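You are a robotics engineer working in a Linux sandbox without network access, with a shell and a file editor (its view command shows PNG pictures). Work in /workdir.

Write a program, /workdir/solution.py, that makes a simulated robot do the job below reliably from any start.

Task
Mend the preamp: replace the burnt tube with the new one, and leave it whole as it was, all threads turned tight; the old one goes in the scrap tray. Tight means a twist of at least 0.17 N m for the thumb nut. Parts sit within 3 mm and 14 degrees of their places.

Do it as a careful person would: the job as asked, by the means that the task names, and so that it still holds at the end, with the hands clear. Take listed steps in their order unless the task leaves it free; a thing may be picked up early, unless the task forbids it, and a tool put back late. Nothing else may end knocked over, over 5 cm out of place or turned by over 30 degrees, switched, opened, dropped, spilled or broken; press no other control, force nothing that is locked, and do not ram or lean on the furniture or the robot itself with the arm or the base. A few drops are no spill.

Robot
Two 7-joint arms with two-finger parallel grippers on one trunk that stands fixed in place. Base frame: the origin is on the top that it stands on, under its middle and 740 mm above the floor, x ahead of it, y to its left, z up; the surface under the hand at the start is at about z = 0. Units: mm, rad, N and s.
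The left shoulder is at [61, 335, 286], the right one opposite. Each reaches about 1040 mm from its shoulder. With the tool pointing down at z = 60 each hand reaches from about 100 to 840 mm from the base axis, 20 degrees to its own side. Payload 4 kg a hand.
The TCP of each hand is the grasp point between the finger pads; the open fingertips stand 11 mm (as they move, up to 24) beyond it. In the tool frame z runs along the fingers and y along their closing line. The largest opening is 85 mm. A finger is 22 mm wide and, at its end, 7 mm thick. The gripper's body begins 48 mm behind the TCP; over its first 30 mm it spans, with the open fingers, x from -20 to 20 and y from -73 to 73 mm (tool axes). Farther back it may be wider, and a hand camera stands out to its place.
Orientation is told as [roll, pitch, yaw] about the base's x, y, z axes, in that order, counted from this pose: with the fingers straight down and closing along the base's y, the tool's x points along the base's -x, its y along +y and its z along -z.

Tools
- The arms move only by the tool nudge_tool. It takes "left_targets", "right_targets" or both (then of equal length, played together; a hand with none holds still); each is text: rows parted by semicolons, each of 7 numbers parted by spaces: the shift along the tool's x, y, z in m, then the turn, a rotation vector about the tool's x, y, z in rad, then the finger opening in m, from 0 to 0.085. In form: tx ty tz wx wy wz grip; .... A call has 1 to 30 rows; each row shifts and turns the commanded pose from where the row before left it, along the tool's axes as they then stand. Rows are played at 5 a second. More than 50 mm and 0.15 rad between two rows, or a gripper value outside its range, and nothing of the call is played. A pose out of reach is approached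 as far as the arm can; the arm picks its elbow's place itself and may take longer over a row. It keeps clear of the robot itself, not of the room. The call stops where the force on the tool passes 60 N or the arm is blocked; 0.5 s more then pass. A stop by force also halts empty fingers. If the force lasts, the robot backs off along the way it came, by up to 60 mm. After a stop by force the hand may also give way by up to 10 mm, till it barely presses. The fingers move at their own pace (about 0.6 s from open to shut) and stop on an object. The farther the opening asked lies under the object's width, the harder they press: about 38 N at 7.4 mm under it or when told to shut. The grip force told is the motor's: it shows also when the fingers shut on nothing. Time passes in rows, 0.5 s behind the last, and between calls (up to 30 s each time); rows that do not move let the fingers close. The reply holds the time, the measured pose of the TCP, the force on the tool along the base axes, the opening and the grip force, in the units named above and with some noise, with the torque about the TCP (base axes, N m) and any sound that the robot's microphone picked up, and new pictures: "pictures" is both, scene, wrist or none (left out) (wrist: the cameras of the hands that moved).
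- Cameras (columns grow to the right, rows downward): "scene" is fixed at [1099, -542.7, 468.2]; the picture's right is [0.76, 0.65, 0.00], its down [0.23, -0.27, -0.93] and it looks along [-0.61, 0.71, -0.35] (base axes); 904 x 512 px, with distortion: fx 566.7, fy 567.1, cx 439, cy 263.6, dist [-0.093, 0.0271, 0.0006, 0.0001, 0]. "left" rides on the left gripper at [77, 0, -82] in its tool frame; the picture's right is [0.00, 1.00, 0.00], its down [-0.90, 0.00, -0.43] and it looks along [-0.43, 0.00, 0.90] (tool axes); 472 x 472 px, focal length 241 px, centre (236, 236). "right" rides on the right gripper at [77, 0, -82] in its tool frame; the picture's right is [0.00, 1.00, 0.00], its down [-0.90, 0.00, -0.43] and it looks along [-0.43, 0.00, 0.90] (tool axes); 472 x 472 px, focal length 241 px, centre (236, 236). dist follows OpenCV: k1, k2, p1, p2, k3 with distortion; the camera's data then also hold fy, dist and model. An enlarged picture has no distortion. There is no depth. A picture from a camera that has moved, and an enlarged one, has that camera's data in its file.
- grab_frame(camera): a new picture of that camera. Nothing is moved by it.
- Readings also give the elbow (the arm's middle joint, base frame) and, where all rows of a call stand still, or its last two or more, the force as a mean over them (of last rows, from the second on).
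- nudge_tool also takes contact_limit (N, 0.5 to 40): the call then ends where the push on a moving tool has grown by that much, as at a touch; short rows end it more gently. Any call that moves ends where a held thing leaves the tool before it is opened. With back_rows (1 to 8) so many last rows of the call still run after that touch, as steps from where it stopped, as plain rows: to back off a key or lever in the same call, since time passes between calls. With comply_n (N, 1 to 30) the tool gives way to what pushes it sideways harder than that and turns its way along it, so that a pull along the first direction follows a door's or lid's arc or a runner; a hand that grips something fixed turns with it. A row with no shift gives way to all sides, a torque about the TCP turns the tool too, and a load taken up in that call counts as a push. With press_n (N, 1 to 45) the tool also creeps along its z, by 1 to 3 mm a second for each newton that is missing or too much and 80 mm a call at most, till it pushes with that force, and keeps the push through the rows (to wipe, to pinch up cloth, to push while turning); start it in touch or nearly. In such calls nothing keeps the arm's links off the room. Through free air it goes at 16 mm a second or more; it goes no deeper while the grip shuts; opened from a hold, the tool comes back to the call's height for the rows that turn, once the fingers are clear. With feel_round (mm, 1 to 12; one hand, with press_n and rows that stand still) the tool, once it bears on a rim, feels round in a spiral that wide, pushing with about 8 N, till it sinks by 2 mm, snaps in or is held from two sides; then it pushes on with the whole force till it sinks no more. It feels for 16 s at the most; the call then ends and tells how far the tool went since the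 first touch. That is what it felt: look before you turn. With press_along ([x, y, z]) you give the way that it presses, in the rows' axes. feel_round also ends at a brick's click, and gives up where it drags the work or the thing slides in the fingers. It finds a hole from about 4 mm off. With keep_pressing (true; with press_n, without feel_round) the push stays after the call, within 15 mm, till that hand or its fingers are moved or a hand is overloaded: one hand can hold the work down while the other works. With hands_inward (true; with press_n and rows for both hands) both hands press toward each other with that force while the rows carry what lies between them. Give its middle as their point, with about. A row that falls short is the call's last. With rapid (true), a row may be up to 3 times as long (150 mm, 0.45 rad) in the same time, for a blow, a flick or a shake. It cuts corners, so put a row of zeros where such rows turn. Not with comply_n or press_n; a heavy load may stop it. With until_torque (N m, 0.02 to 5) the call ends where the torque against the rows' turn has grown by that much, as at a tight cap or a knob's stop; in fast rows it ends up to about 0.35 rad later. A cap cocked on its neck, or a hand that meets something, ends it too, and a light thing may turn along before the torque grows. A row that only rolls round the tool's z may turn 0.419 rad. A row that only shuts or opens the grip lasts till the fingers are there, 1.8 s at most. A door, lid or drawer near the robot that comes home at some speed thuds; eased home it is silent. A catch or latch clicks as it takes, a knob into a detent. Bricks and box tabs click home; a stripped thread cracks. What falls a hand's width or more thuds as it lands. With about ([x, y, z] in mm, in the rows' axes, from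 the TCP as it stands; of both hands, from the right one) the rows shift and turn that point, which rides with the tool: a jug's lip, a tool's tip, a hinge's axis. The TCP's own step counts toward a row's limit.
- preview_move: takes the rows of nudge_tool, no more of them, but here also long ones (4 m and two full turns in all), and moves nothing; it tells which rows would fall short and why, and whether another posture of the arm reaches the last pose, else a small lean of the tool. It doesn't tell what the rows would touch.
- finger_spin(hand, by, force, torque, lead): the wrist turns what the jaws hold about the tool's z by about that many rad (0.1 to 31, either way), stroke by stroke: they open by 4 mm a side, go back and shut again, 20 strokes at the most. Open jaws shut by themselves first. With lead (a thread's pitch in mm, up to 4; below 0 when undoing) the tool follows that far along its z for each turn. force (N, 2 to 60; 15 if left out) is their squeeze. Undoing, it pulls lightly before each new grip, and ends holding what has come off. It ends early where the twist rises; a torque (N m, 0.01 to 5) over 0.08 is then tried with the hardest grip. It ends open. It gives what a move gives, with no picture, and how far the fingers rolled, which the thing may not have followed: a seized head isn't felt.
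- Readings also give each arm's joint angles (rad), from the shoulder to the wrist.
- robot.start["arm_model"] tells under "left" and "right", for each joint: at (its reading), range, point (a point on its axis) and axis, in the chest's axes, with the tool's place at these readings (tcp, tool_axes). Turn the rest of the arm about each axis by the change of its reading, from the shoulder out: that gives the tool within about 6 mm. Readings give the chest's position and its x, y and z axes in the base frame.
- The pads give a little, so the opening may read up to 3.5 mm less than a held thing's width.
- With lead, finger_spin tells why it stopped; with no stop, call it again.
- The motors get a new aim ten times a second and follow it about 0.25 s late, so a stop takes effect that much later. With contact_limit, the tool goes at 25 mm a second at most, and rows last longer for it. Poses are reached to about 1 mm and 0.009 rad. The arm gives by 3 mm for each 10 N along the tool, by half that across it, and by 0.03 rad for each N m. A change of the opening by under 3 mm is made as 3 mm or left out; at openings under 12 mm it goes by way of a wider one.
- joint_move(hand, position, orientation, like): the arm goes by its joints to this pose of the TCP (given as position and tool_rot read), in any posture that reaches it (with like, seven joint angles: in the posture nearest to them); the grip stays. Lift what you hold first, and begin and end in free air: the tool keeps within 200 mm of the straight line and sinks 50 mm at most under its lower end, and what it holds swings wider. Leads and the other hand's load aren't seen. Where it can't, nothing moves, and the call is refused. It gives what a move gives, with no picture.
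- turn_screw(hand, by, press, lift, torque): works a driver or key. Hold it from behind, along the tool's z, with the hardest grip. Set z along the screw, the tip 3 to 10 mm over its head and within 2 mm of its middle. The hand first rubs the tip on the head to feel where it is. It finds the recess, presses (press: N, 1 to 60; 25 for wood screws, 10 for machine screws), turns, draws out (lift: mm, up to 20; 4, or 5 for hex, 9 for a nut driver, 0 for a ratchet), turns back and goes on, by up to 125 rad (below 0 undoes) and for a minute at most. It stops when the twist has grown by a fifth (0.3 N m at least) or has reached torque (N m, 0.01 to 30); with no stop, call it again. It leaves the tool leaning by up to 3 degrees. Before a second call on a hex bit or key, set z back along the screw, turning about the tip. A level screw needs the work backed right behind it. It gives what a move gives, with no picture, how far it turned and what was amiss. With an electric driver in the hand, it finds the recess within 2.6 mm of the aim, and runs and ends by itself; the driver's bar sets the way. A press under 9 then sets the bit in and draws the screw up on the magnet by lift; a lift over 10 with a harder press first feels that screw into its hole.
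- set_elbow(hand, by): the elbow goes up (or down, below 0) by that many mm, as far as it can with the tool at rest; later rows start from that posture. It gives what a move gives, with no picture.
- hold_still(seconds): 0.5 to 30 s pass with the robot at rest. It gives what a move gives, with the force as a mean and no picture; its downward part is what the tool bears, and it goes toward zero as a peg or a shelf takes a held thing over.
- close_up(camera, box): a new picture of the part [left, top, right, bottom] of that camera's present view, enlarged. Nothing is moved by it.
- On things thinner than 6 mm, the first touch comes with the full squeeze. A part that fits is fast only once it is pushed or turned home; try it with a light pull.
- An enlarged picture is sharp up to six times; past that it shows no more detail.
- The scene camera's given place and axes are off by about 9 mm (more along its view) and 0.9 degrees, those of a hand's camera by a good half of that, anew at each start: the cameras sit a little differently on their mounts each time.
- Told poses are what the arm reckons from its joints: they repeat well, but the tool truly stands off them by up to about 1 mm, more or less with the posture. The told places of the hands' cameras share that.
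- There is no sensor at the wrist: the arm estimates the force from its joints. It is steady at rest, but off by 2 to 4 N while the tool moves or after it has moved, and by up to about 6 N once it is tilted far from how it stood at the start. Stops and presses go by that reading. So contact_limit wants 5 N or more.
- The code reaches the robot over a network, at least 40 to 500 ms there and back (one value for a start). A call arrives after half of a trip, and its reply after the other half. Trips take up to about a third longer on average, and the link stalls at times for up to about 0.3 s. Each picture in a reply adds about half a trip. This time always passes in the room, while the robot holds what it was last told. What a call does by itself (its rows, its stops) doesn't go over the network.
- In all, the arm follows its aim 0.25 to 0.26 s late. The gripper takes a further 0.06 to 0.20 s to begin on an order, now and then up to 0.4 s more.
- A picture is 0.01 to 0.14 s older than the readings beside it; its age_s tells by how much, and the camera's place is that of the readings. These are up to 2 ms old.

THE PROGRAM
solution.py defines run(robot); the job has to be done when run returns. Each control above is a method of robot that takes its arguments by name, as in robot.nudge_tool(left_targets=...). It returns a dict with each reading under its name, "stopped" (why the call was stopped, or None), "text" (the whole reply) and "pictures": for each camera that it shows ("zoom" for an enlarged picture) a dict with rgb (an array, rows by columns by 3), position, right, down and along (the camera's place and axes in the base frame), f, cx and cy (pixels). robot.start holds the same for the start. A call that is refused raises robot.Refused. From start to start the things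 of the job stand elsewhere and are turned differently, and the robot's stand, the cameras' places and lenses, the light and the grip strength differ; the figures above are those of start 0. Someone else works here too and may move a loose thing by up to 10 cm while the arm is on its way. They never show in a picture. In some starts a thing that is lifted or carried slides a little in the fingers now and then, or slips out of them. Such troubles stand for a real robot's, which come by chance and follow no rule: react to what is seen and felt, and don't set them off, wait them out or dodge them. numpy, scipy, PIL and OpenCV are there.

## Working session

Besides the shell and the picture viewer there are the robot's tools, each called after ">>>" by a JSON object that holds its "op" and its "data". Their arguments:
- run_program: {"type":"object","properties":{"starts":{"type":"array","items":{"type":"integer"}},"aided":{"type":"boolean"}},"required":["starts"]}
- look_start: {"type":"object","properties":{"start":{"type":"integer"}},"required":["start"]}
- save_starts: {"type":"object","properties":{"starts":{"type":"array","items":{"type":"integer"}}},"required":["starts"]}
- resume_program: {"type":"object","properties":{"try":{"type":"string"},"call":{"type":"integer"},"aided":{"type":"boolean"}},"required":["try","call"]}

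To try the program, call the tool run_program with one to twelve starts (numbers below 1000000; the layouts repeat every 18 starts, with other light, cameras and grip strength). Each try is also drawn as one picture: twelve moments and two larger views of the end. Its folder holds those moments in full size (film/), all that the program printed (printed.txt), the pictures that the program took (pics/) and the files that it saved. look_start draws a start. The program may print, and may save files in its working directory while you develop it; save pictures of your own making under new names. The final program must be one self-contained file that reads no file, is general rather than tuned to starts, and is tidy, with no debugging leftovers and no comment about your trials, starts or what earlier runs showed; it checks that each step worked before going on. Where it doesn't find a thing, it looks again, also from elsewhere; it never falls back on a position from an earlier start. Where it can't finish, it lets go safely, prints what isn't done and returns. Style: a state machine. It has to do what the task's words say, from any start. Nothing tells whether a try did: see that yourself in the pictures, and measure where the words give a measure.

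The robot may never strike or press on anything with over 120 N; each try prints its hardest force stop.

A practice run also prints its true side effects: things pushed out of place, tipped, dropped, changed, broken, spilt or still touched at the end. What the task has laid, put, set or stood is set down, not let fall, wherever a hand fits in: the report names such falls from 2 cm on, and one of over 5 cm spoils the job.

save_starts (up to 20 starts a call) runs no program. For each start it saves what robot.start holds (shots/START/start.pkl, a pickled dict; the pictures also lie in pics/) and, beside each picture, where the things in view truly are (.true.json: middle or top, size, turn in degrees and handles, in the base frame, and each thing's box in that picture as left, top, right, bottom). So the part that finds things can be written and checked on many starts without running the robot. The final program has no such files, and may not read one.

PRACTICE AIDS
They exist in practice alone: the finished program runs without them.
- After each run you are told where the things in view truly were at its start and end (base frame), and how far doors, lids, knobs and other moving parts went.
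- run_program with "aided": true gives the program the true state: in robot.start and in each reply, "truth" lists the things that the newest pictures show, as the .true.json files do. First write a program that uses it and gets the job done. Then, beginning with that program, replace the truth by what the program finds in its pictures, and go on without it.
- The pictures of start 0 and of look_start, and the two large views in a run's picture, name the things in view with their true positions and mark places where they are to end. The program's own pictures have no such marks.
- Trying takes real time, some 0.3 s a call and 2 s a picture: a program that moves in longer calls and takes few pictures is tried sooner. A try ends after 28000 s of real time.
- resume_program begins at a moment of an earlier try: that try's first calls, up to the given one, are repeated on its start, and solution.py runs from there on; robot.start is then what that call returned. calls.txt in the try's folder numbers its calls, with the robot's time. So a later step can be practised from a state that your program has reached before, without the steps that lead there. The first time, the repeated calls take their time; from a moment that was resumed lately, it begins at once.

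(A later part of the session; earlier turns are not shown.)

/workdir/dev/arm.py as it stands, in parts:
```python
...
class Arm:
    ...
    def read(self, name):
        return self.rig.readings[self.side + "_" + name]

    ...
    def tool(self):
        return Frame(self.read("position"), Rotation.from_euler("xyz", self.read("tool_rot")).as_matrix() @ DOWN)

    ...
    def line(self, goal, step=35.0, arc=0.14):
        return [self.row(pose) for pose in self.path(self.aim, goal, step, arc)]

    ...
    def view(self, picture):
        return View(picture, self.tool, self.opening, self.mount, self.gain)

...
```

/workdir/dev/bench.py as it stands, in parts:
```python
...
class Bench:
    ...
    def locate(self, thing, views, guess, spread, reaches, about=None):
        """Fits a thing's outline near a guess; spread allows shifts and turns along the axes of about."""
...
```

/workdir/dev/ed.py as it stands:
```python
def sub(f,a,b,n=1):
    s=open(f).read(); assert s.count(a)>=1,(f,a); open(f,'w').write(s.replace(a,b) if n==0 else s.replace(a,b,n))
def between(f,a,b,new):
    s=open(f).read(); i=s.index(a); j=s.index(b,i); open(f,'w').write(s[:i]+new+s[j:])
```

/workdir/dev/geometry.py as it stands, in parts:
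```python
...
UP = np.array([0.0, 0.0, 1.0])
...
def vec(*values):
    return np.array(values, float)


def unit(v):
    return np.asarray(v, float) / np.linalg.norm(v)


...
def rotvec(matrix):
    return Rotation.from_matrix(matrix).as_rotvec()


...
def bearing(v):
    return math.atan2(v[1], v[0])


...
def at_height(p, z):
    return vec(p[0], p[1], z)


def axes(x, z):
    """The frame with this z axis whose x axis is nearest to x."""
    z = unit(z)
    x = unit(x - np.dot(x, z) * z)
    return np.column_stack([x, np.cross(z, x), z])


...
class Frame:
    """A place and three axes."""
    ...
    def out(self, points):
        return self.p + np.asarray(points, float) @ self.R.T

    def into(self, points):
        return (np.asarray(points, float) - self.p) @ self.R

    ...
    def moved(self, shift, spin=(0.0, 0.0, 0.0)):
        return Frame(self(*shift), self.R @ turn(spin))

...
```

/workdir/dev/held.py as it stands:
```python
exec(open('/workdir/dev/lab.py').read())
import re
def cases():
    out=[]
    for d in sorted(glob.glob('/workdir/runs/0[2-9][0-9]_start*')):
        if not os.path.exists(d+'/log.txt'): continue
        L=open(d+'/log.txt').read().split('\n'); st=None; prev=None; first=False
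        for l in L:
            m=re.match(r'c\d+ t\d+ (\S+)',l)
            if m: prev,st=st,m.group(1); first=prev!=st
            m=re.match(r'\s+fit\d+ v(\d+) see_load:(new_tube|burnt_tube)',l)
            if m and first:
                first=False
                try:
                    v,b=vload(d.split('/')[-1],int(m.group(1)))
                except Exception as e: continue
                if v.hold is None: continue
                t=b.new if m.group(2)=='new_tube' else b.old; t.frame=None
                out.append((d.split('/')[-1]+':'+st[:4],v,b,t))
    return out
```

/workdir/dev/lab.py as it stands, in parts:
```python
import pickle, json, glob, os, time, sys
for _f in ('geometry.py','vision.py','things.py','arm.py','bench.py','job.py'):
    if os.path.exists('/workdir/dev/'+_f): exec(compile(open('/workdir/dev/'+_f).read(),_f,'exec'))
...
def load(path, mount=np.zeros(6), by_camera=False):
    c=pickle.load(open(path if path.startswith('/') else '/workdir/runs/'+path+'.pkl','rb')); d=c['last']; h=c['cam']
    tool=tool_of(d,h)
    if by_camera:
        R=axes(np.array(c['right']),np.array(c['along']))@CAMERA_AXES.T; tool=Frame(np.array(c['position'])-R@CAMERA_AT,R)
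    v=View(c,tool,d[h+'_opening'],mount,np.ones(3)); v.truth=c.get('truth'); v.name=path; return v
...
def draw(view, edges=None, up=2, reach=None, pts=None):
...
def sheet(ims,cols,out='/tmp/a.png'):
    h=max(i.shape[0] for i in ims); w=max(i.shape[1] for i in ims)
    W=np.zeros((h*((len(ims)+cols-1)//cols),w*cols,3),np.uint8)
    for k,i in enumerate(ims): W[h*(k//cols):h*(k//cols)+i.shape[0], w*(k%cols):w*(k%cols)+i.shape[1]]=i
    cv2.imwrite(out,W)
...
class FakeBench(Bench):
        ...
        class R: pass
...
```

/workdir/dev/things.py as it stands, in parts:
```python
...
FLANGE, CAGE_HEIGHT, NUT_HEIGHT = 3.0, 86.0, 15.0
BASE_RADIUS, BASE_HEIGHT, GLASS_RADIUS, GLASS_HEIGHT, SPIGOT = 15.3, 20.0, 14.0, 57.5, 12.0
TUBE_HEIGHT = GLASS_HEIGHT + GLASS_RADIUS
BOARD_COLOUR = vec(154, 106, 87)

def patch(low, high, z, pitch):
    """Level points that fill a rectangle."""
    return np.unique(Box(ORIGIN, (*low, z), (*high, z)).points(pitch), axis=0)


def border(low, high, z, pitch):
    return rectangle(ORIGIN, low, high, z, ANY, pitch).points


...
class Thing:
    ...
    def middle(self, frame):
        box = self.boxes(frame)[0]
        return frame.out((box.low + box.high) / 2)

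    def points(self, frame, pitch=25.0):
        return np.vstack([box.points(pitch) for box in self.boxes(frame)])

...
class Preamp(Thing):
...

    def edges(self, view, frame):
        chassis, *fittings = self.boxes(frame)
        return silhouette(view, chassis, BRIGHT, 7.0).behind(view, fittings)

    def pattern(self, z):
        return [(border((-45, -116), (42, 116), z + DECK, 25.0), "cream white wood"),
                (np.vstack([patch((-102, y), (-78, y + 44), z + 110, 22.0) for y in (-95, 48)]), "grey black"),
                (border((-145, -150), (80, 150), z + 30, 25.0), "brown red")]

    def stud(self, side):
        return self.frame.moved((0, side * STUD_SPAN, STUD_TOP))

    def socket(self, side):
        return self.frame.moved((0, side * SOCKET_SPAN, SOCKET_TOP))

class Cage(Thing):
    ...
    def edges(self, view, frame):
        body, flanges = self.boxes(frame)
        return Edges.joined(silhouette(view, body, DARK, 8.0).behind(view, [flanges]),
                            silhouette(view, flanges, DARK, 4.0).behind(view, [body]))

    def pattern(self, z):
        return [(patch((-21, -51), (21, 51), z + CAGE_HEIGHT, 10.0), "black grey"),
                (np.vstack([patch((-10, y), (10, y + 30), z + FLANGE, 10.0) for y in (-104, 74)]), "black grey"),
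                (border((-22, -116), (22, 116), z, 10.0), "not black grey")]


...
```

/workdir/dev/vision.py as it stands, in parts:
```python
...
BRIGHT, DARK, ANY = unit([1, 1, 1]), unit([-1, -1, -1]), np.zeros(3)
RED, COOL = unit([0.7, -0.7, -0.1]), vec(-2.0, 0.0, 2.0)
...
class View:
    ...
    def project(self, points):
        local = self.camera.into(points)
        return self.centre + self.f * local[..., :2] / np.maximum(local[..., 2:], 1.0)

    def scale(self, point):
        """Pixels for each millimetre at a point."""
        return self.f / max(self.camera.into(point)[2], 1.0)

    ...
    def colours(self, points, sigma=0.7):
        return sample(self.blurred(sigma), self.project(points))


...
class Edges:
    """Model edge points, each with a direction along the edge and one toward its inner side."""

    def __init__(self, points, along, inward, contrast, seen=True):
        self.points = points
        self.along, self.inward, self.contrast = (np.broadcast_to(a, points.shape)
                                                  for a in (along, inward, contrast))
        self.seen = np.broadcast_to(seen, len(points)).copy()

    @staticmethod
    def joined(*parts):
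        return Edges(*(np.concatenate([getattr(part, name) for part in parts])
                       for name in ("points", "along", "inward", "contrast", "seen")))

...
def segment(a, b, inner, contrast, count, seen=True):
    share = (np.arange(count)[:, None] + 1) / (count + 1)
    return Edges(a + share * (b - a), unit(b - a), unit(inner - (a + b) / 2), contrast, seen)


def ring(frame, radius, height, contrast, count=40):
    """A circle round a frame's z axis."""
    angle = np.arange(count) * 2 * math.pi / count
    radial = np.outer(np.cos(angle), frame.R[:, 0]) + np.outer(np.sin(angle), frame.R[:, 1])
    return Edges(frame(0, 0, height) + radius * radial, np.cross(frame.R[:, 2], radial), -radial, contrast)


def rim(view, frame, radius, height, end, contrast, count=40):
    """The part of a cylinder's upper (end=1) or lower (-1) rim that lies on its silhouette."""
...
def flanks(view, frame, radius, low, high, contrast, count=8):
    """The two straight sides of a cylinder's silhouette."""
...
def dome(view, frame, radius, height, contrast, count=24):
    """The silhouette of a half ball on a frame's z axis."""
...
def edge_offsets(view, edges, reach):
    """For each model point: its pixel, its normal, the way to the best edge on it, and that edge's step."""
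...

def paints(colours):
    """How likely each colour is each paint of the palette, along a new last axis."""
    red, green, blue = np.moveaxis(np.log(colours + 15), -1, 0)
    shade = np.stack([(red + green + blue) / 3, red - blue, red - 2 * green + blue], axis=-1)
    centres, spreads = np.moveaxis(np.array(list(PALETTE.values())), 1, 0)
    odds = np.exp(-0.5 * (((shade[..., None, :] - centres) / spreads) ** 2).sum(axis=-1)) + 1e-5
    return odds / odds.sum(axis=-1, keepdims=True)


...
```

View /tmp/a.png

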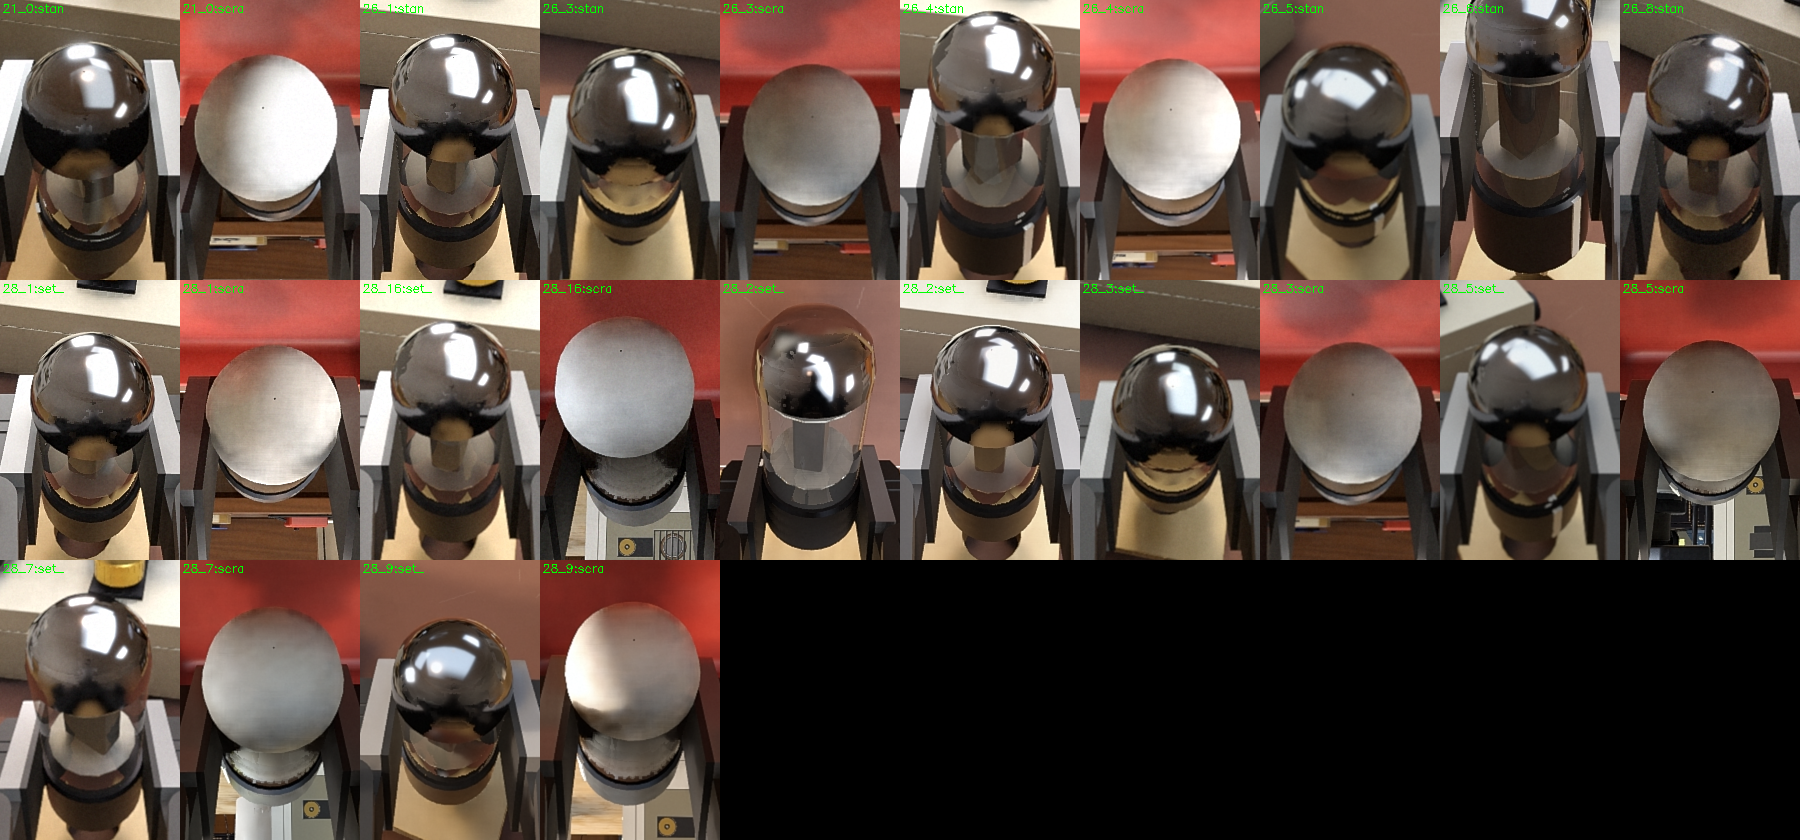

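```bash
cd /workdir/dev && cp -r /workdir/dev /tmp/dev_bak_028 && python3 - <<'E'
from ed import *
between('things.py','''    def edges(self, view, frame):
        collar =''','''    def pattern(self, z):
        return [(patch((-27''','''    def edges(self, view, frame):
        steep = unit(frame.into(view.eye) - BASE_HEIGHT * UP)[2]
        neck = ring(frame, GLASS_RADIUS if steep > 0 else BASE_RADIUS, BASE_HEIGHT, DARK, 32)
        collar = ring(frame, BASE_RADIUS, BASE_HEIGHT, DARK, 32)
        neck.seen &= neck.inward @ unit(frame.p - view.eye) > 0.3 * math.sqrt(1 - steep ** 2)
        collar.seen &= neck.seen & (steep > 0.75)
        neck.inward = -neck.inward * (steep > 0) - frame.R[:, 2]
        base, glass, cap = (COOL, COOL, self.cap) if abs(frame.R[2, 2]) < 0.5 else (DARK, ANY, ANY)
        return Edges.joined(flanks(view, frame, BASE_RADIUS, 0.0, BASE_HEIGHT, base), neck, collar,
                            rim(view, frame, BASE_RADIUS, 0.0, -1, DARK, 32),
                            flanks(view, frame, GLASS_RADIUS, BASE_HEIGHT + 3, GLASS_HEIGHT, glass, 10),
                            dome(view, frame, GLASS_RADIUS, GLASS_HEIGHT, cap))

''')
E
cat ed.py; cat > /tmp/q.py <<'E'
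exec(open('/workdir/dev/held.py').read())
C=cases()
ims=[]
for n,v,b,t in C:
    g=v.tool@v.hold
    f,s=b.locate(t,[v],g,t.play,t.reaches,v.tool)
    print(n,'%.2f'%s, v.tool.into(t.middle(f))-v.tool.into(t.middle(g)), np.degrees(v.tool.R.T@rotvec(f.R@g.R.T)))
    c=v.project(t.middle(g)).astype(int); im=draw(v,t.edges(v,f),1,1.3)
    im=cv2.copyMakeBorder(im,200,200,200,200,0)[c[1]+200-170:c[1]+200+170,c[0]+200-85:c[0]+200+85].copy(); cv2.putText(im,n[1:].replace('start',''),(2,12),0,0.4,(0,255,0)); ims.append(im)
sheet(ims,11)
E
python3 /tmp/q.py
```

```text
def sub(f,a,b,n=1):
    s=open(f).read(); assert s.count(a)>=1,(f,a); open(f,'w').write(s.replace(a,b) if n==0 else s.replace(a,b,n))
def between(f,a,b,new):
    s=open(f).read(); i=s.index(a); j=s.index(b,i); open(f,'w').write(s[:i]+new+s[j:])
021_start0:stan 0.69 [-1.27  0.27 -0.96] [-0.2  -0.6  -0.29]
021_start0:scra 0.61 [ 0.74  0.14 -2.81] [-0.11  2.21  0.  ]
021_start0:plug 0.85 [-0.56 -0.24 -0.45] [ 0.31  1.65 -0.01]
026_start1:stan 0.81 [ 1.   -0.06 -2.  ] [0.07 2.64 0.15]
026_start3:stan 0.91 [ 0.46 -0.17  0.41] [ 0.21 -0.65  0.21]
026_start3:scra 0.72 [ 1.93 -0.13 -2.33] [ 0.07  0.47 -0.06]
026_start3:plug 0.70 [-0.84  0.19 -0.62] [-0.23  1.68  0.  ]
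026_start4:stan 0.71 [ 0.87  0.16 -0.13] [-0.13 -1.79 -0.1 ]
026_start4:scra 0.69 [ 2.32  0.34 -1.65] [-0.25  0.16  0.04]
026_start4:plug 0.66 [-0.32  0.52  0.08] [-0.6   1.28 -0.  ]
026_start5:stan 0.89 [ 0.45 -0.18  1.06] [ 0.15 -1.62  0.04]
026_start6:stan 0.42 [ 1.15 -0.03  0.28] [-0.    0.38  0.1 ]
026_start8:stan 0.77 [-0.22 -0.14 -1.45] [ 0.1   1.68 -0.01]
028_start1:set_ 0.91 [ 0.28 -0.09 -3.61] [ 0.01  4.8  -0.23]
028_start1:scra 0.67 [ 2.24 -0.12 -1.99] [ 0.08  0.3  -0.01]
028_start1:plug 0.68 [ 0.27  0.09 -1.47] [-0.1   1.35  0.  ]
028_start16:set_ 0.79 [ 1.25  0.09 -2.25] [-0.09  2.04 -0.15]
028_start16:scra 0.69 [ 1.31 -0.07 -0.34] [-0.06 -1.68 -0.21]
028_start2:set_ 0.76 [ 0.21  0.09 -0.16] [-0.08 -1.97 -0.02]
028_start2:set_ 0.71 [ 1.06  0.07 -2.79] [-0.07  3.2  -0.09]
028_start2:plug 0.67 [-0.8  -0.02  0.13] [ 0.06  1.41 -0.  ]
028_start3:set_ 0.93 [-0.27  0.1  -0.22] [-0.09  2.17 -0.04]
028_start3:scra 0.67 [ 2.1   0.08 -2.02] [-0.04  0.41  0.03]
028_start3:plug 0.62 [-0.74 -0.07 -0.15] [ 0.17  1.5  -0.  ]
028_start5:set_ 0.66 [-0.29 -0.27 -0.46] [ 0.2   0.98 -0.01]
028_start5:scra 0.75 [ 1.82 -0.01 -1.51] [-0.03 -0.29 -0.06]
028_start5:plug 0.69 [-0.67 -0.11 -0.7 ] [-0.01  0.67  0.  ]
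028_start7:set_ 0.86 [ 0.35  0.15 -4.27] [-0.14  2.23 -0.05]
028_start7:scra 0.69 [ 1.94  0.2  -2.76] [-0.17  2.81 -0.03]
028_start7:plug 0.67 [ 0.1  -0.31 -0.32] [ 0.43  2.44 -0.01]
028_start9:set_ 0.87 [-0.96 -0.1  -0.8 ] [ 0.13 -1.92  0.14]
028_start9:scra 0.95 [ 1.34 -0.12  0.45] [ 0.14 -1.75  0.13]
028_start9:plug 0.73 [-0.81 -0.37 -0.22] [ 0.49  1.93 -0.01]
```

View /tmp/a.png

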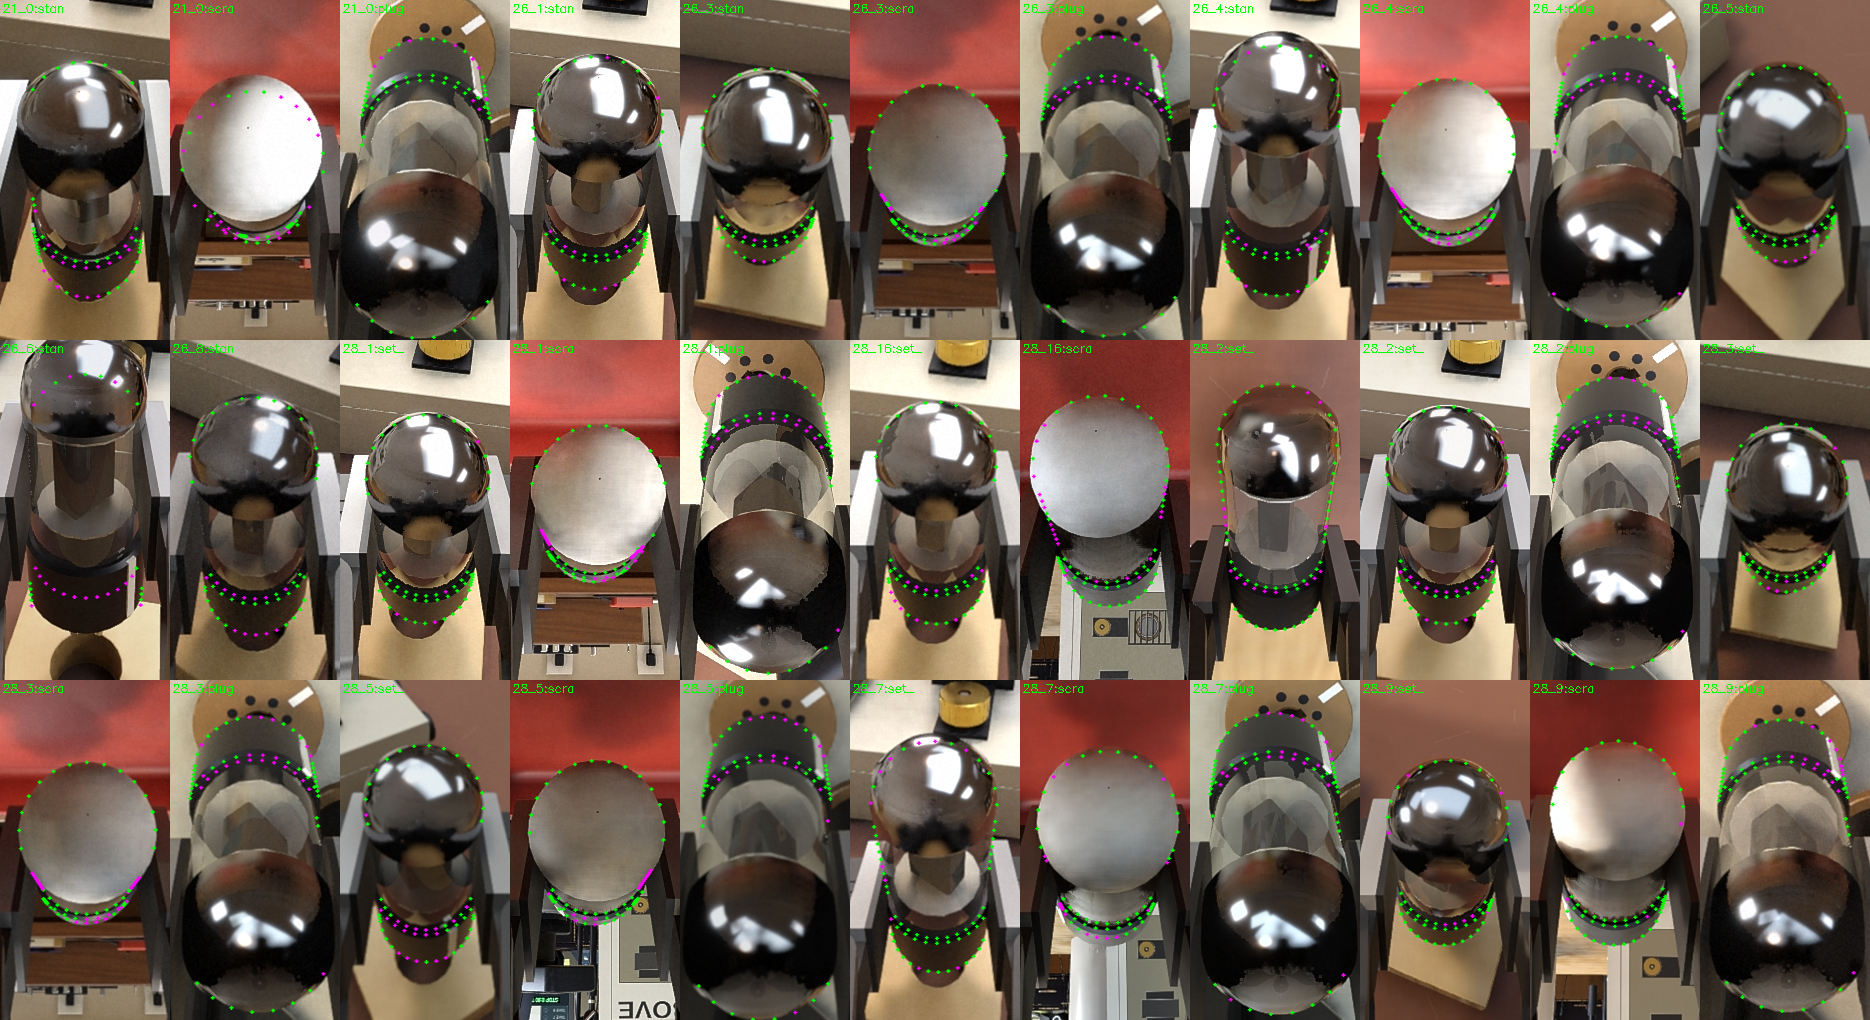

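```bash
cd /workdir/dev && cat > /tmp/q.py <<'E'
exec(open('/workdir/dev/held.py').read())
C=[c for c in cases() if c[0] not in('026_start6:stan',)]
_dome=dome
def mk(c):
    def dome(view, frame, radius, height, contrast, count=24):
        S=vec(1,1,c/radius); eye=(frame.into(view.eye)-height*UP)/S
        share=radius**2/(eye@eye)
        e=ring(Frame(share*eye,axes(vec(.1,.2,1),eye)),radius*math.sqrt(max(1-share,.01)),0,contrast,count)
        return Edges(frame.out(e.points*S+height*UP),(e.along*S)@frame.R.T,(e.inward*S)@frame.R.T,contrast,e.points[:,2]>0)
    return dome
for H,c in [(57.5,14),(59,14),(60.5,14),(60,12),(62,10),(64,8),(61.5,12),(63,10)]:
    GLASS_HEIGHT=H; dome=mk(c); r={}
    for n,v,b,t in C:
        g=v.tool@v.hold
        f,s=b.locate(t,[v],g,t.play,t.reaches,v.tool)
        r.setdefault(n[-4:].replace('stan','set_'),[]).append([s,*g.into(f.p)[[0,2]],np.degrees(v.tool.R.T@rotvec(f.R@g.R.T))[1]])
    print(H,c,*[(k,np.median(a,0)) for k,a in r.items()])
E
time python3 /tmp/q.py; python3 -c "
import json,glob
T=json.load(open(glob.glob('/workdir/shots/0/pics/*scene*.true.json')[0]))
print([ (t['name'],t.get('size')) for t in (T if isinstance(T,list) else T['things'])])"
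```

```text
57.5 14 ('set_', array([0.8 , 0.41, 0.23, 1.33])) ('scra', array([0.69, 0.04, 2.83, 0.3 ])) ('plug', array([0.68, 0.01, 0.36, 1.5 ]))
59 14 ('set_', array([ 0.79, -0.19, -0.51,  1.81])) ('scra', array([ 0.73, -0.18,  1.81,  0.68])) ('plug', array([ 0.7 , -0.  , -0.66,  0.06]))
60.5 14 ('set_', array([ 0.76, -0.61, -1.71,  2.  ])) ('scra', array([ 0.71, -0.3 ,  0.55,  0.53])) ('plug', array([ 0.71, -0.23, -1.08, -0.97]))
60 12 ('set_', array([ 0.79, -0.04, -0.71,  1.23])) ('scra', array([ 0.72, -0.23,  1.34,  0.61])) ('plug', array([ 0.68,  0.02, -0.44,  0.52]))
62 10 ('set_', array([ 0.77, -0.51, -1.44,  1.46])) ('scra', array([ 0.7 , -0.4 , -0.18,  0.81])) ('plug', array([ 0.71,  0.01, -0.68, -0.07]))
64 8 ('set_', array([ 0.74, -0.71, -1.71,  2.02])) ('scra', array([ 0.7 , -0.46, -0.89,  0.9 ])) ('plug', array([ 0.7 , -0.23, -1.09, -0.88]))
61.5 12 ('set_', array([ 0.78, -0.54, -1.59,  1.78])) ('scra', array([ 0.7 , -0.29,  0.05,  0.54])) ('plug', array([ 0.69, -0.08, -0.84, -0.72]))
63 10 ('set_', array([ 0.79, -0.8 , -1.72,  1.96])) ('scra', array([ 0.71, -0.36, -0.58,  0.9 ])) ('plug', array([ 0.7 , -0.2 , -0.9 , -0.92]))
[('tube cage', [216.0, 50.0, 86.0]), ('tube', [31.0, 31.0, 83.0]), ('tube', [31.0, 31.0, 83.0]), ('thumb nut', [25.0, 25.0, 15.0]), ('thumb nut', [25.0, 25.0, 15.0]), ('burnt tube', [31.0, 31.0, 83.0]), ('scrap tray', [92.0, 122.0]), ('tube preamp', [250.0, 184.0, 104.0]), ('preamp leaflet', [420.0, 193.0, 265.0]), ('brown work board', [540.0, 340.0, 25.0])]
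real	0m17.518s
user	0m17.569s
sys	0m0.144s
```

```bash
cd /workdir/dev && python3 - <<'E'
from ed import *
sub('things.py','''GLASS_HEIGHT, SPIGOT = 15.3, 20.0, 14.0, 57.5, 12.0
TUBE_HEIGHT = GLASS_HEIGHT + GLASS_RADIUS
''','''GLASS_HEIGHT = 15.3, 20.0, 14.0, 58.5
TUBE_HEIGHT, SPIGOT = 71.5, 12.0
''')
sub('vision.py','"""Model edge points, each with a direction along the edge and one toward its inner side."""','"""Model edge points, each with its piece of the edge and a direction toward the inner side."""')
sub('vision.py','return Edges(a + share * (b - a), unit(b - a),','return Edges(a + share * (b - a), (b - a) / count,')
sub('vision.py','''    return Edges(frame(0, 0, height) + radius * radial, np.cross(frame.R[:, 2], radial), -radial, contrast)''','''    along = np.cross(frame.R[:, 2], radial) * radius * angle[1]
    return Edges(frame(0, 0, height) + radius * radial, along, -radial, contrast)''')
sub('vision.py','''def paints(colours):''','''def support(view, edges, reach, least_step=10.0):
    """How many pixels of an outline the picture bears out, less a share of those it does not."""
    pixels, _, miss, step, seen, band = edge_offsets(view, edges, reach)
    lengths = np.linalg.norm(view.project(edges.points + edges.along) - pixels, axis=1)
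    borne = np.clip(step / least_step / 2, 0, 1) * (abs(miss) < 0.5 * band)
    return float((lengths * (borne - 0.35))[seen].sum())


def paints(colours):''')
E
cat > /tmp/q.py <<'E'
exec(open('/workdir/dev/held.py').read())
C=[c for c in cases() if c[0] not in('026_start6:stan',)]
slides = [(0, 0, 0), (0, 6, 0), (0, 12, 0), (0, 18, 0), (7, 0, 0), (-7, 0, 0), (14, 0, 0), (-14, 0, 0),(0, 0, 0.25), (0, 0, -0.25)]
for n,v,b,t in C:
    if 'scra' in n: continue
    ref=b.locate(t,[v],v.tool@v.hold,t.play,t.reaches,v.tool)[0]; R=[]
    for x,z,tilt in slides:
        g=v.tool.moved((x,0,z),(0,tilt,0))@v.hold
        f,s=b.locate(t,[v],g,t.play,t.reaches,v.tool)
        R.append((support(v,t.edges(v,f),1.3)/v.scale(t.middle(ref)),s,np.hypot(*ref.into(f.p)[:2]),abs(np.degrees(v.tool.R.T@rotvec(f.R@ref.R.T))[1])))
    good=[r for r in R if r[2]<2 and r[3]<4]; bad=[r for r in R if not(r[2]<2 and r[3]<4)]
    print(n,'first %.0f/%.2f'%R[0][:2],len(good),'best bad',['%.0f/%.2f d%.1f a%.0f'%r for r in sorted(bad,reverse=True)[:2]])
E
time python3 /tmp/q.py
```

```text
021_start0:stan first 56/0.71 1 best bad ['47/0.63 d2.4 a1', '41/0.66 d7.0 a2']
021_start0:plug first 80/0.86 2 best bad ['53/0.76 d9.0 a11', '50/0.62 d16.3 a13']
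026_start1:stan first 80/0.83 2 best bad ['55/0.61 d7.8 a7', '51/0.67 d8.4 a3']
026_start3:stan first 84/0.88 1 best bad ['62/0.70 d3.4 a6', '60/0.63 d2.9 a2']
026_start3:plug first 53/0.68 2 best bad ['60/0.76 d9.5 a10', '56/0.71 d19.1 a16']
026_start4:stan first 56/0.70 4 best bad ['76/0.81 d1.0 a5', '50/0.61 d11.3 a5']
026_start4:plug first 46/0.62 1 best bad ['56/0.74 d16.4 a15', '44/0.71 d8.9 a9']
026_start5:stan first 88/0.89 1 best bad ['65/0.70 d3.2 a2', '56/0.69 d2.5 a6']
026_start8:stan first 71/0.71 2 best bad ['64/0.71 d8.8 a8', '58/0.75 d9.0 a5']
028_start1:set_ first 74/0.80 3 best bad ['68/0.80 d9.4 a10', '40/0.57 d6.6 a2']
028_start1:plug first 73/0.82 3 best bad ['63/0.80 d2.6 a1', '49/0.68 d10.8 a9']
028_start16:set_ first 82/0.79 3 best bad ['63/0.69 d8.6 a8', '58/0.67 d9.2 a5']
028_start2:set_ first 88/0.78 2 best bad ['74/0.68 d10.8 a12', '74/0.72 d11.0 a12']
028_start2:set_ first 68/0.71 3 best bad ['79/0.79 d8.2 a7', '49/0.66 d1.6 a7']
028_start2:plug first 51/0.70 3 best bad ['60/0.68 d10.0 a9', '57/0.69 d19.9 a17']
028_start3:set_ first 89/0.94 3 best bad ['61/0.58 d2.4 a2', '47/0.74 d9.3 a11']
028_start3:plug first 34/0.60 3 best bad ['54/0.70 d18.1 a16', '52/0.60 d9.8 a10']
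028_start5:set_ first 56/0.66 5 best bad ['45/0.59 d7.0 a8', '17/0.43 d7.3 a3']
028_start5:plug first 43/0.65 4 best bad ['45/0.52 d9.4 a10', '41/0.61 d17.9 a16']
028_start7:set_ first 94/0.85 3 best bad ['72/0.69 d9.5 a3', '64/0.61 d9.7 a2']
028_start7:plug first 47/0.69 2 best bad ['58/0.70 d10.0 a10', '35/0.61 d2.0 a2']
028_start9:set_ first 77/0.83 1 best bad ['51/0.49 d16.9 a17', '47/0.58 d3.8 a3']
028_start9:plug first 59/0.74 3 best bad ['62/0.74 d8.8 a10', '55/0.67 d9.9 a8']
real	0m19.594s
user	0m19.622s
sys	0m0.116s
```

```bash
cd /workdir/dev && cat > /tmp/q.py <<'E'
exec(open('/workdir/dev/held.py').read())
C=[c for c in cases() if c[0] not in('026_start6:stan',) and 'scra' not in c[0]]
refs=[b.locate(t,[v],v.tool@v.hold,t.play,t.reaches,v.tool)[0] for n,v,b,t in C]
zs=np.arange(-3,64,0.5); ang=np.linspace(-0.7,0.7,15)
rows=[]
for (n,v,b,t),f in zip(C,refs):
    e=f.into(v.eye); a0=bearing(e); P=[]
    pts=np.array([[f(14*math.cos(a0+a),14*math.sin(a0+a),z) for a in ang] for z in zs])
    col=np.median(v.colours(pts),axis=1); rows.append((e[2]/np.linalg.norm(e),n,col))
rows.sort(key=lambda r:r[0])
im=np.array([r[2] for r in rows]).astype(np.uint8)[:,:,::-1]; im=cv2.resize(im,None,fx=10,fy=30,interpolation=cv2.INTER_NEAREST)
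for k,r in enumerate(rows): cv2.putText(im,'%.2f %s'%r[:2],(1150,30*k+20),0,0.4,(0,255,0))
for z in range(0,64,5): x=int((z+3)*20+5); cv2.line(im,(x,0),(x,8),(0,255,255)); cv2.putText(im,str(z),(x,20),0,0.4,(0,255,255))
cv2.imwrite('/tmp/a.png',im)
E
time python3 /tmp/q.py
```

```text
real	0m2.195s
user	0m2.254s
sys	0m0.139s
```

View /tmp/a.png

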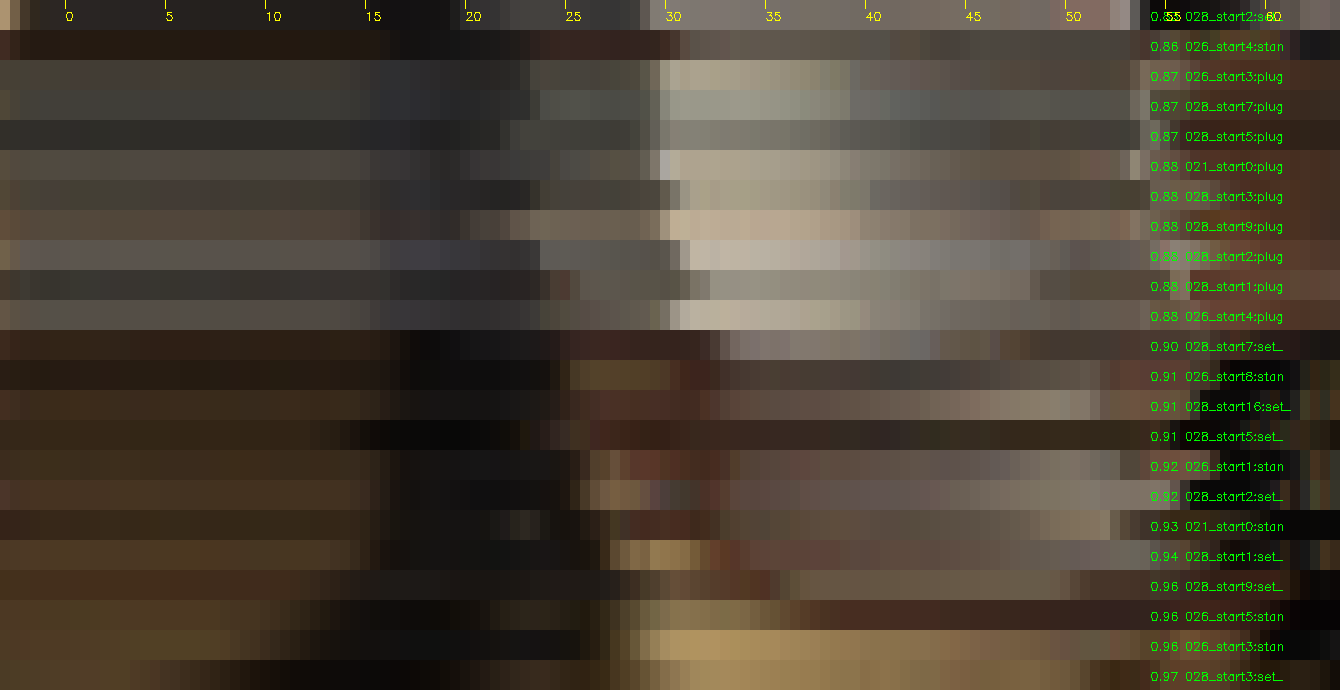

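```bash
cd /workdir/dev && python3 - <<'E'
from ed import *
between('things.py','''    def edges(self, view, frame):
        steep =''','''    def pattern(self, z):
        return [(patch((-27''','''    def edges(self, view, frame):
        """Its silhouette, and the near halves of the collar, the mica disc and the mirror's border."""
        eye = unit(frame.into(view.eye) - BASE_HEIGHT * UP)
        base, glass, cap = (COOL, COOL, self.cap) if abs(frame.R[2, 2]) < 0.5 else (DARK, ANY, ANY)
        parts = [flanks(view, frame, BASE_RADIUS, 0.0, BASE_HEIGHT, base), rim(view, frame, BASE_RADIUS, 0.0, -1, DARK, 32),
                 flanks(view, frame, GLASS_RADIUS, BASE_HEIGHT + 3, GLASS_HEIGHT, glass, 10),
                 dome(view, frame, GLASS_RADIUS, GLASS_HEIGHT, cap)]
        steep = eye[2] > 0.75
        for radius, height, contrast, seen in ((BASE_RADIUS, BASE_HEIGHT, BRIGHT, not steep), (BASE_RADIUS, 18.3, DARK, steep),
                                               (11.8, 19.0, BRIGHT, steep), (12.3, 27.0, BRIGHT, steep),
                                               (13.8, 53.5, self.cap, steep)):
            arc = ring(frame, radius, height, contrast, 32)
            arc.seen &= seen & (arc.inward @ frame.R @ unit(at_height(eye, 0)) < -0.4)
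            arc.inward = frame.R[:, 2] + steep * arc.inward
            parts.append(arc)
        return Edges.joined(*parts)

''')
E
cat > t9.py <<'E'
exec(open('/workdir/dev/held.py').read())
C=[c for c in cases() if c[0] not in('026_start6:stan',)]
slides = [(0, 0, 0), (0, 6, 0), (0, 12, 0), (0, 18, 0), (7, 0, 0), (-7, 0, 0), (14, 0, 0), (-14, 0, 0),(0, 0, 0.25), (0, 0, -0.25)]
ims=[]
for n,v,b,t in C:
    g0=v.tool@v.hold
    ref=b.locate(t,[v],g0,t.play,t.reaches,v.tool)[0]; R=[]
    for x,z,tilt in slides:
        g=v.tool.moved((x,0,z),(0,tilt,0))@v.hold
        f,s=b.locate(t,[v],g,t.play,t.reaches,v.tool)
        R.append((support(v,t.edges(v,f),1.3)/v.scale(t.middle(ref)),s,np.hypot(*ref.into(f.p)[:2]),abs(np.degrees(v.tool.R.T@rotvec(f.R@ref.R.T))[1])))
    good=[r for r in R if r[2]<2 and r[3]<4]; bad=[r for r in R if not(r[2]<2 and r[3]<4)]
    print(n,g0.into(ref.p),'%.1f'%np.degrees(v.tool.R.T@rotvec(ref.R@g0.R.T))[1],'first %.0f/%.2f'%R[0][:2],len(good),'best bad',['%.0f/%.2f d%.1f a%.0f'%r for r in sorted(bad,reverse=True)[:1]])
    c=v.project(t.middle(g0)).astype(int); im=draw(v,t.edges(v,ref),1,1.3)
    im=cv2.copyMakeBorder(im,200,200,200,200,0)[c[1]+200-170:c[1]+200+170,c[0]+200-85:c[0]+200+85].copy(); cv2.putText(im,n[1:].replace('start',''),(2,12),0,0.4,(0,255,0)); ims.append(im)
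sheet(ims,11)
E
time python3 t9.py
```

```text
021_start0:stan [ 1.35  0.48 -0.43] 1.0 first 104/0.86 2 best bad ['46/0.57 d0.6 a4']
021_start0:scra [-0.26  0.02  3.6 ] 0.1 first 93/0.63 4 best bad ['93/0.70 d8.5 a9']
021_start0:plug [-0.1   0.62 -0.44] 1.5 first 103/0.83 2 best bad ['77/0.69 d2.6 a3']
026_start1:stan [-0.95  0.04 -1.56] 0.6 first 117/0.88 4 best bad ['75/0.60 d7.3 a7']
026_start3:stan [-0.5  -0.19  0.39] 0.4 first 99/0.78 3 best bad ['87/0.71 d3.3 a4']
026_start3:scra [-0.07 -0.39  2.46] 1.0 first 107/0.71 3 best bad ['110/0.57 d17.7 a18']
026_start3:plug [ 0.49  0.09 -0.5 ] 2.0 first 91/0.78 2 best bad ['58/0.70 d18.7 a15']
026_start4:stan [2.22 0.33 2.37] -5.2 first 114/0.88 4 best bad ['33/0.44 d3.9 a8']
026_start4:scra [-1.41 -0.22  2.88] 1.6 first 116/0.69 3 best bad ['87/0.66 d11.5 a12']
026_start4:plug [ 0.98 -0.25 -0.82] 1.0 first 106/0.84 3 best bad ['60/0.74 d16.2 a14']
026_start5:stan [-1.82  0.14 -1.54] 3.9 first 61/0.70 3 best bad ['78/0.57 d5.3 a10']
026_start8:stan [-0.24 -0.25 -2.05] -0.3 first 111/0.86 3 best bad ['63/0.56 d7.8 a8']
028_start1:set_ [-0.3   0.2  -0.38] 4.5 first 123/0.92 3 best bad ['74/0.66 d10.6 a12']
028_start1:scra [-0.02 -0.18  2.68] 0.5 first 96/0.69 3 best bad ['80/0.68 d8.5 a9']
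028_start1:plug [ 0.34 -0.76 -0.08] 1.9 first 116/0.93 4 best bad ['55/0.55 d6.9 a6']
028_start16:set_ [-0.42  0.52 -0.49] 1.2 first 118/0.91 3 best bad ['61/0.55 d6.6 a6']
028_start16:scra [0.82 0.12 2.01] -0.4 first 119/0.75 3 best bad ['104/0.68 d4.7 a5']
028_start2:set_ [ 0.94  0.11 -0.57] -1.4 first 110/0.77 5 best bad ['58/0.56 d7.7 a7']
028_start2:set_ [-0.84  0.28 -0.27] 3.1 first 122/0.90 3 best bad ['77/0.73 d1.3 a8']
028_start2:plug [-0.04 -0.02 -1.22] 1.4 first 115/0.91 3 best bad ['61/0.70 d20.1 a16']
028_start3:set_ [-0.97  0.14  0.33] 3.1 first 97/0.79 3 best bad ['95/0.75 d8.5 a9']
028_start3:scra [-0.65 -0.35  2.71] 1.3 first 111/0.69 3 best bad ['111/0.62 d18.0 a18']
028_start3:plug [ 0.05  0.27 -0.96] 1.7 first 98/0.83 4 best bad ['62/0.73 d18.1 a14']
028_start5:set_ [-0.21 -0.37 -1.21] 0.9 first 97/0.79 5 best bad ['62/0.54 d6.6 a6']
028_start5:scra [ 0.12 -0.01  2.81] 0.4 first 93/0.68 5 best bad ['105/0.63 d19.1 a19']
028_start5:plug [ 0.15  0.34 -0.98] 2.2 first 93/0.80 3 best bad ['58/0.65 d2.2 a2']
028_start7:set_ [2.69 0.13 0.95] -0.2 first 128/0.85 3 best bad ['93/0.72 d2.0 a1']
028_start7:scra [ 1.95 -0.    2.8 ] -0.1 first 105/0.75 1 best bad ['100/0.74 d3.0 a3']
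028_start7:plug [ 0.67  1.59 -0.52] 2.4 first 96/0.80 4 best bad ['43/0.55 d1.0 a8']
028_start9:set_ [ 2.13 -0.19 -2.06] -2.3 first 127/0.92 2 best bad ['86/0.54 d17.3 a19']
028_start9:scra [ 0.29 -0.29  2.31] -0.3 first 108/0.79 3 best bad ['83/0.63 d5.6 a6']
028_start9:plug [-0.32  0.74 -0.57] 1.7 first 106/0.84 2 best bad ['52/0.52 d3.1 a4']
real	0m34.504s
user	0m34.546s
sys	0m0.139s
```

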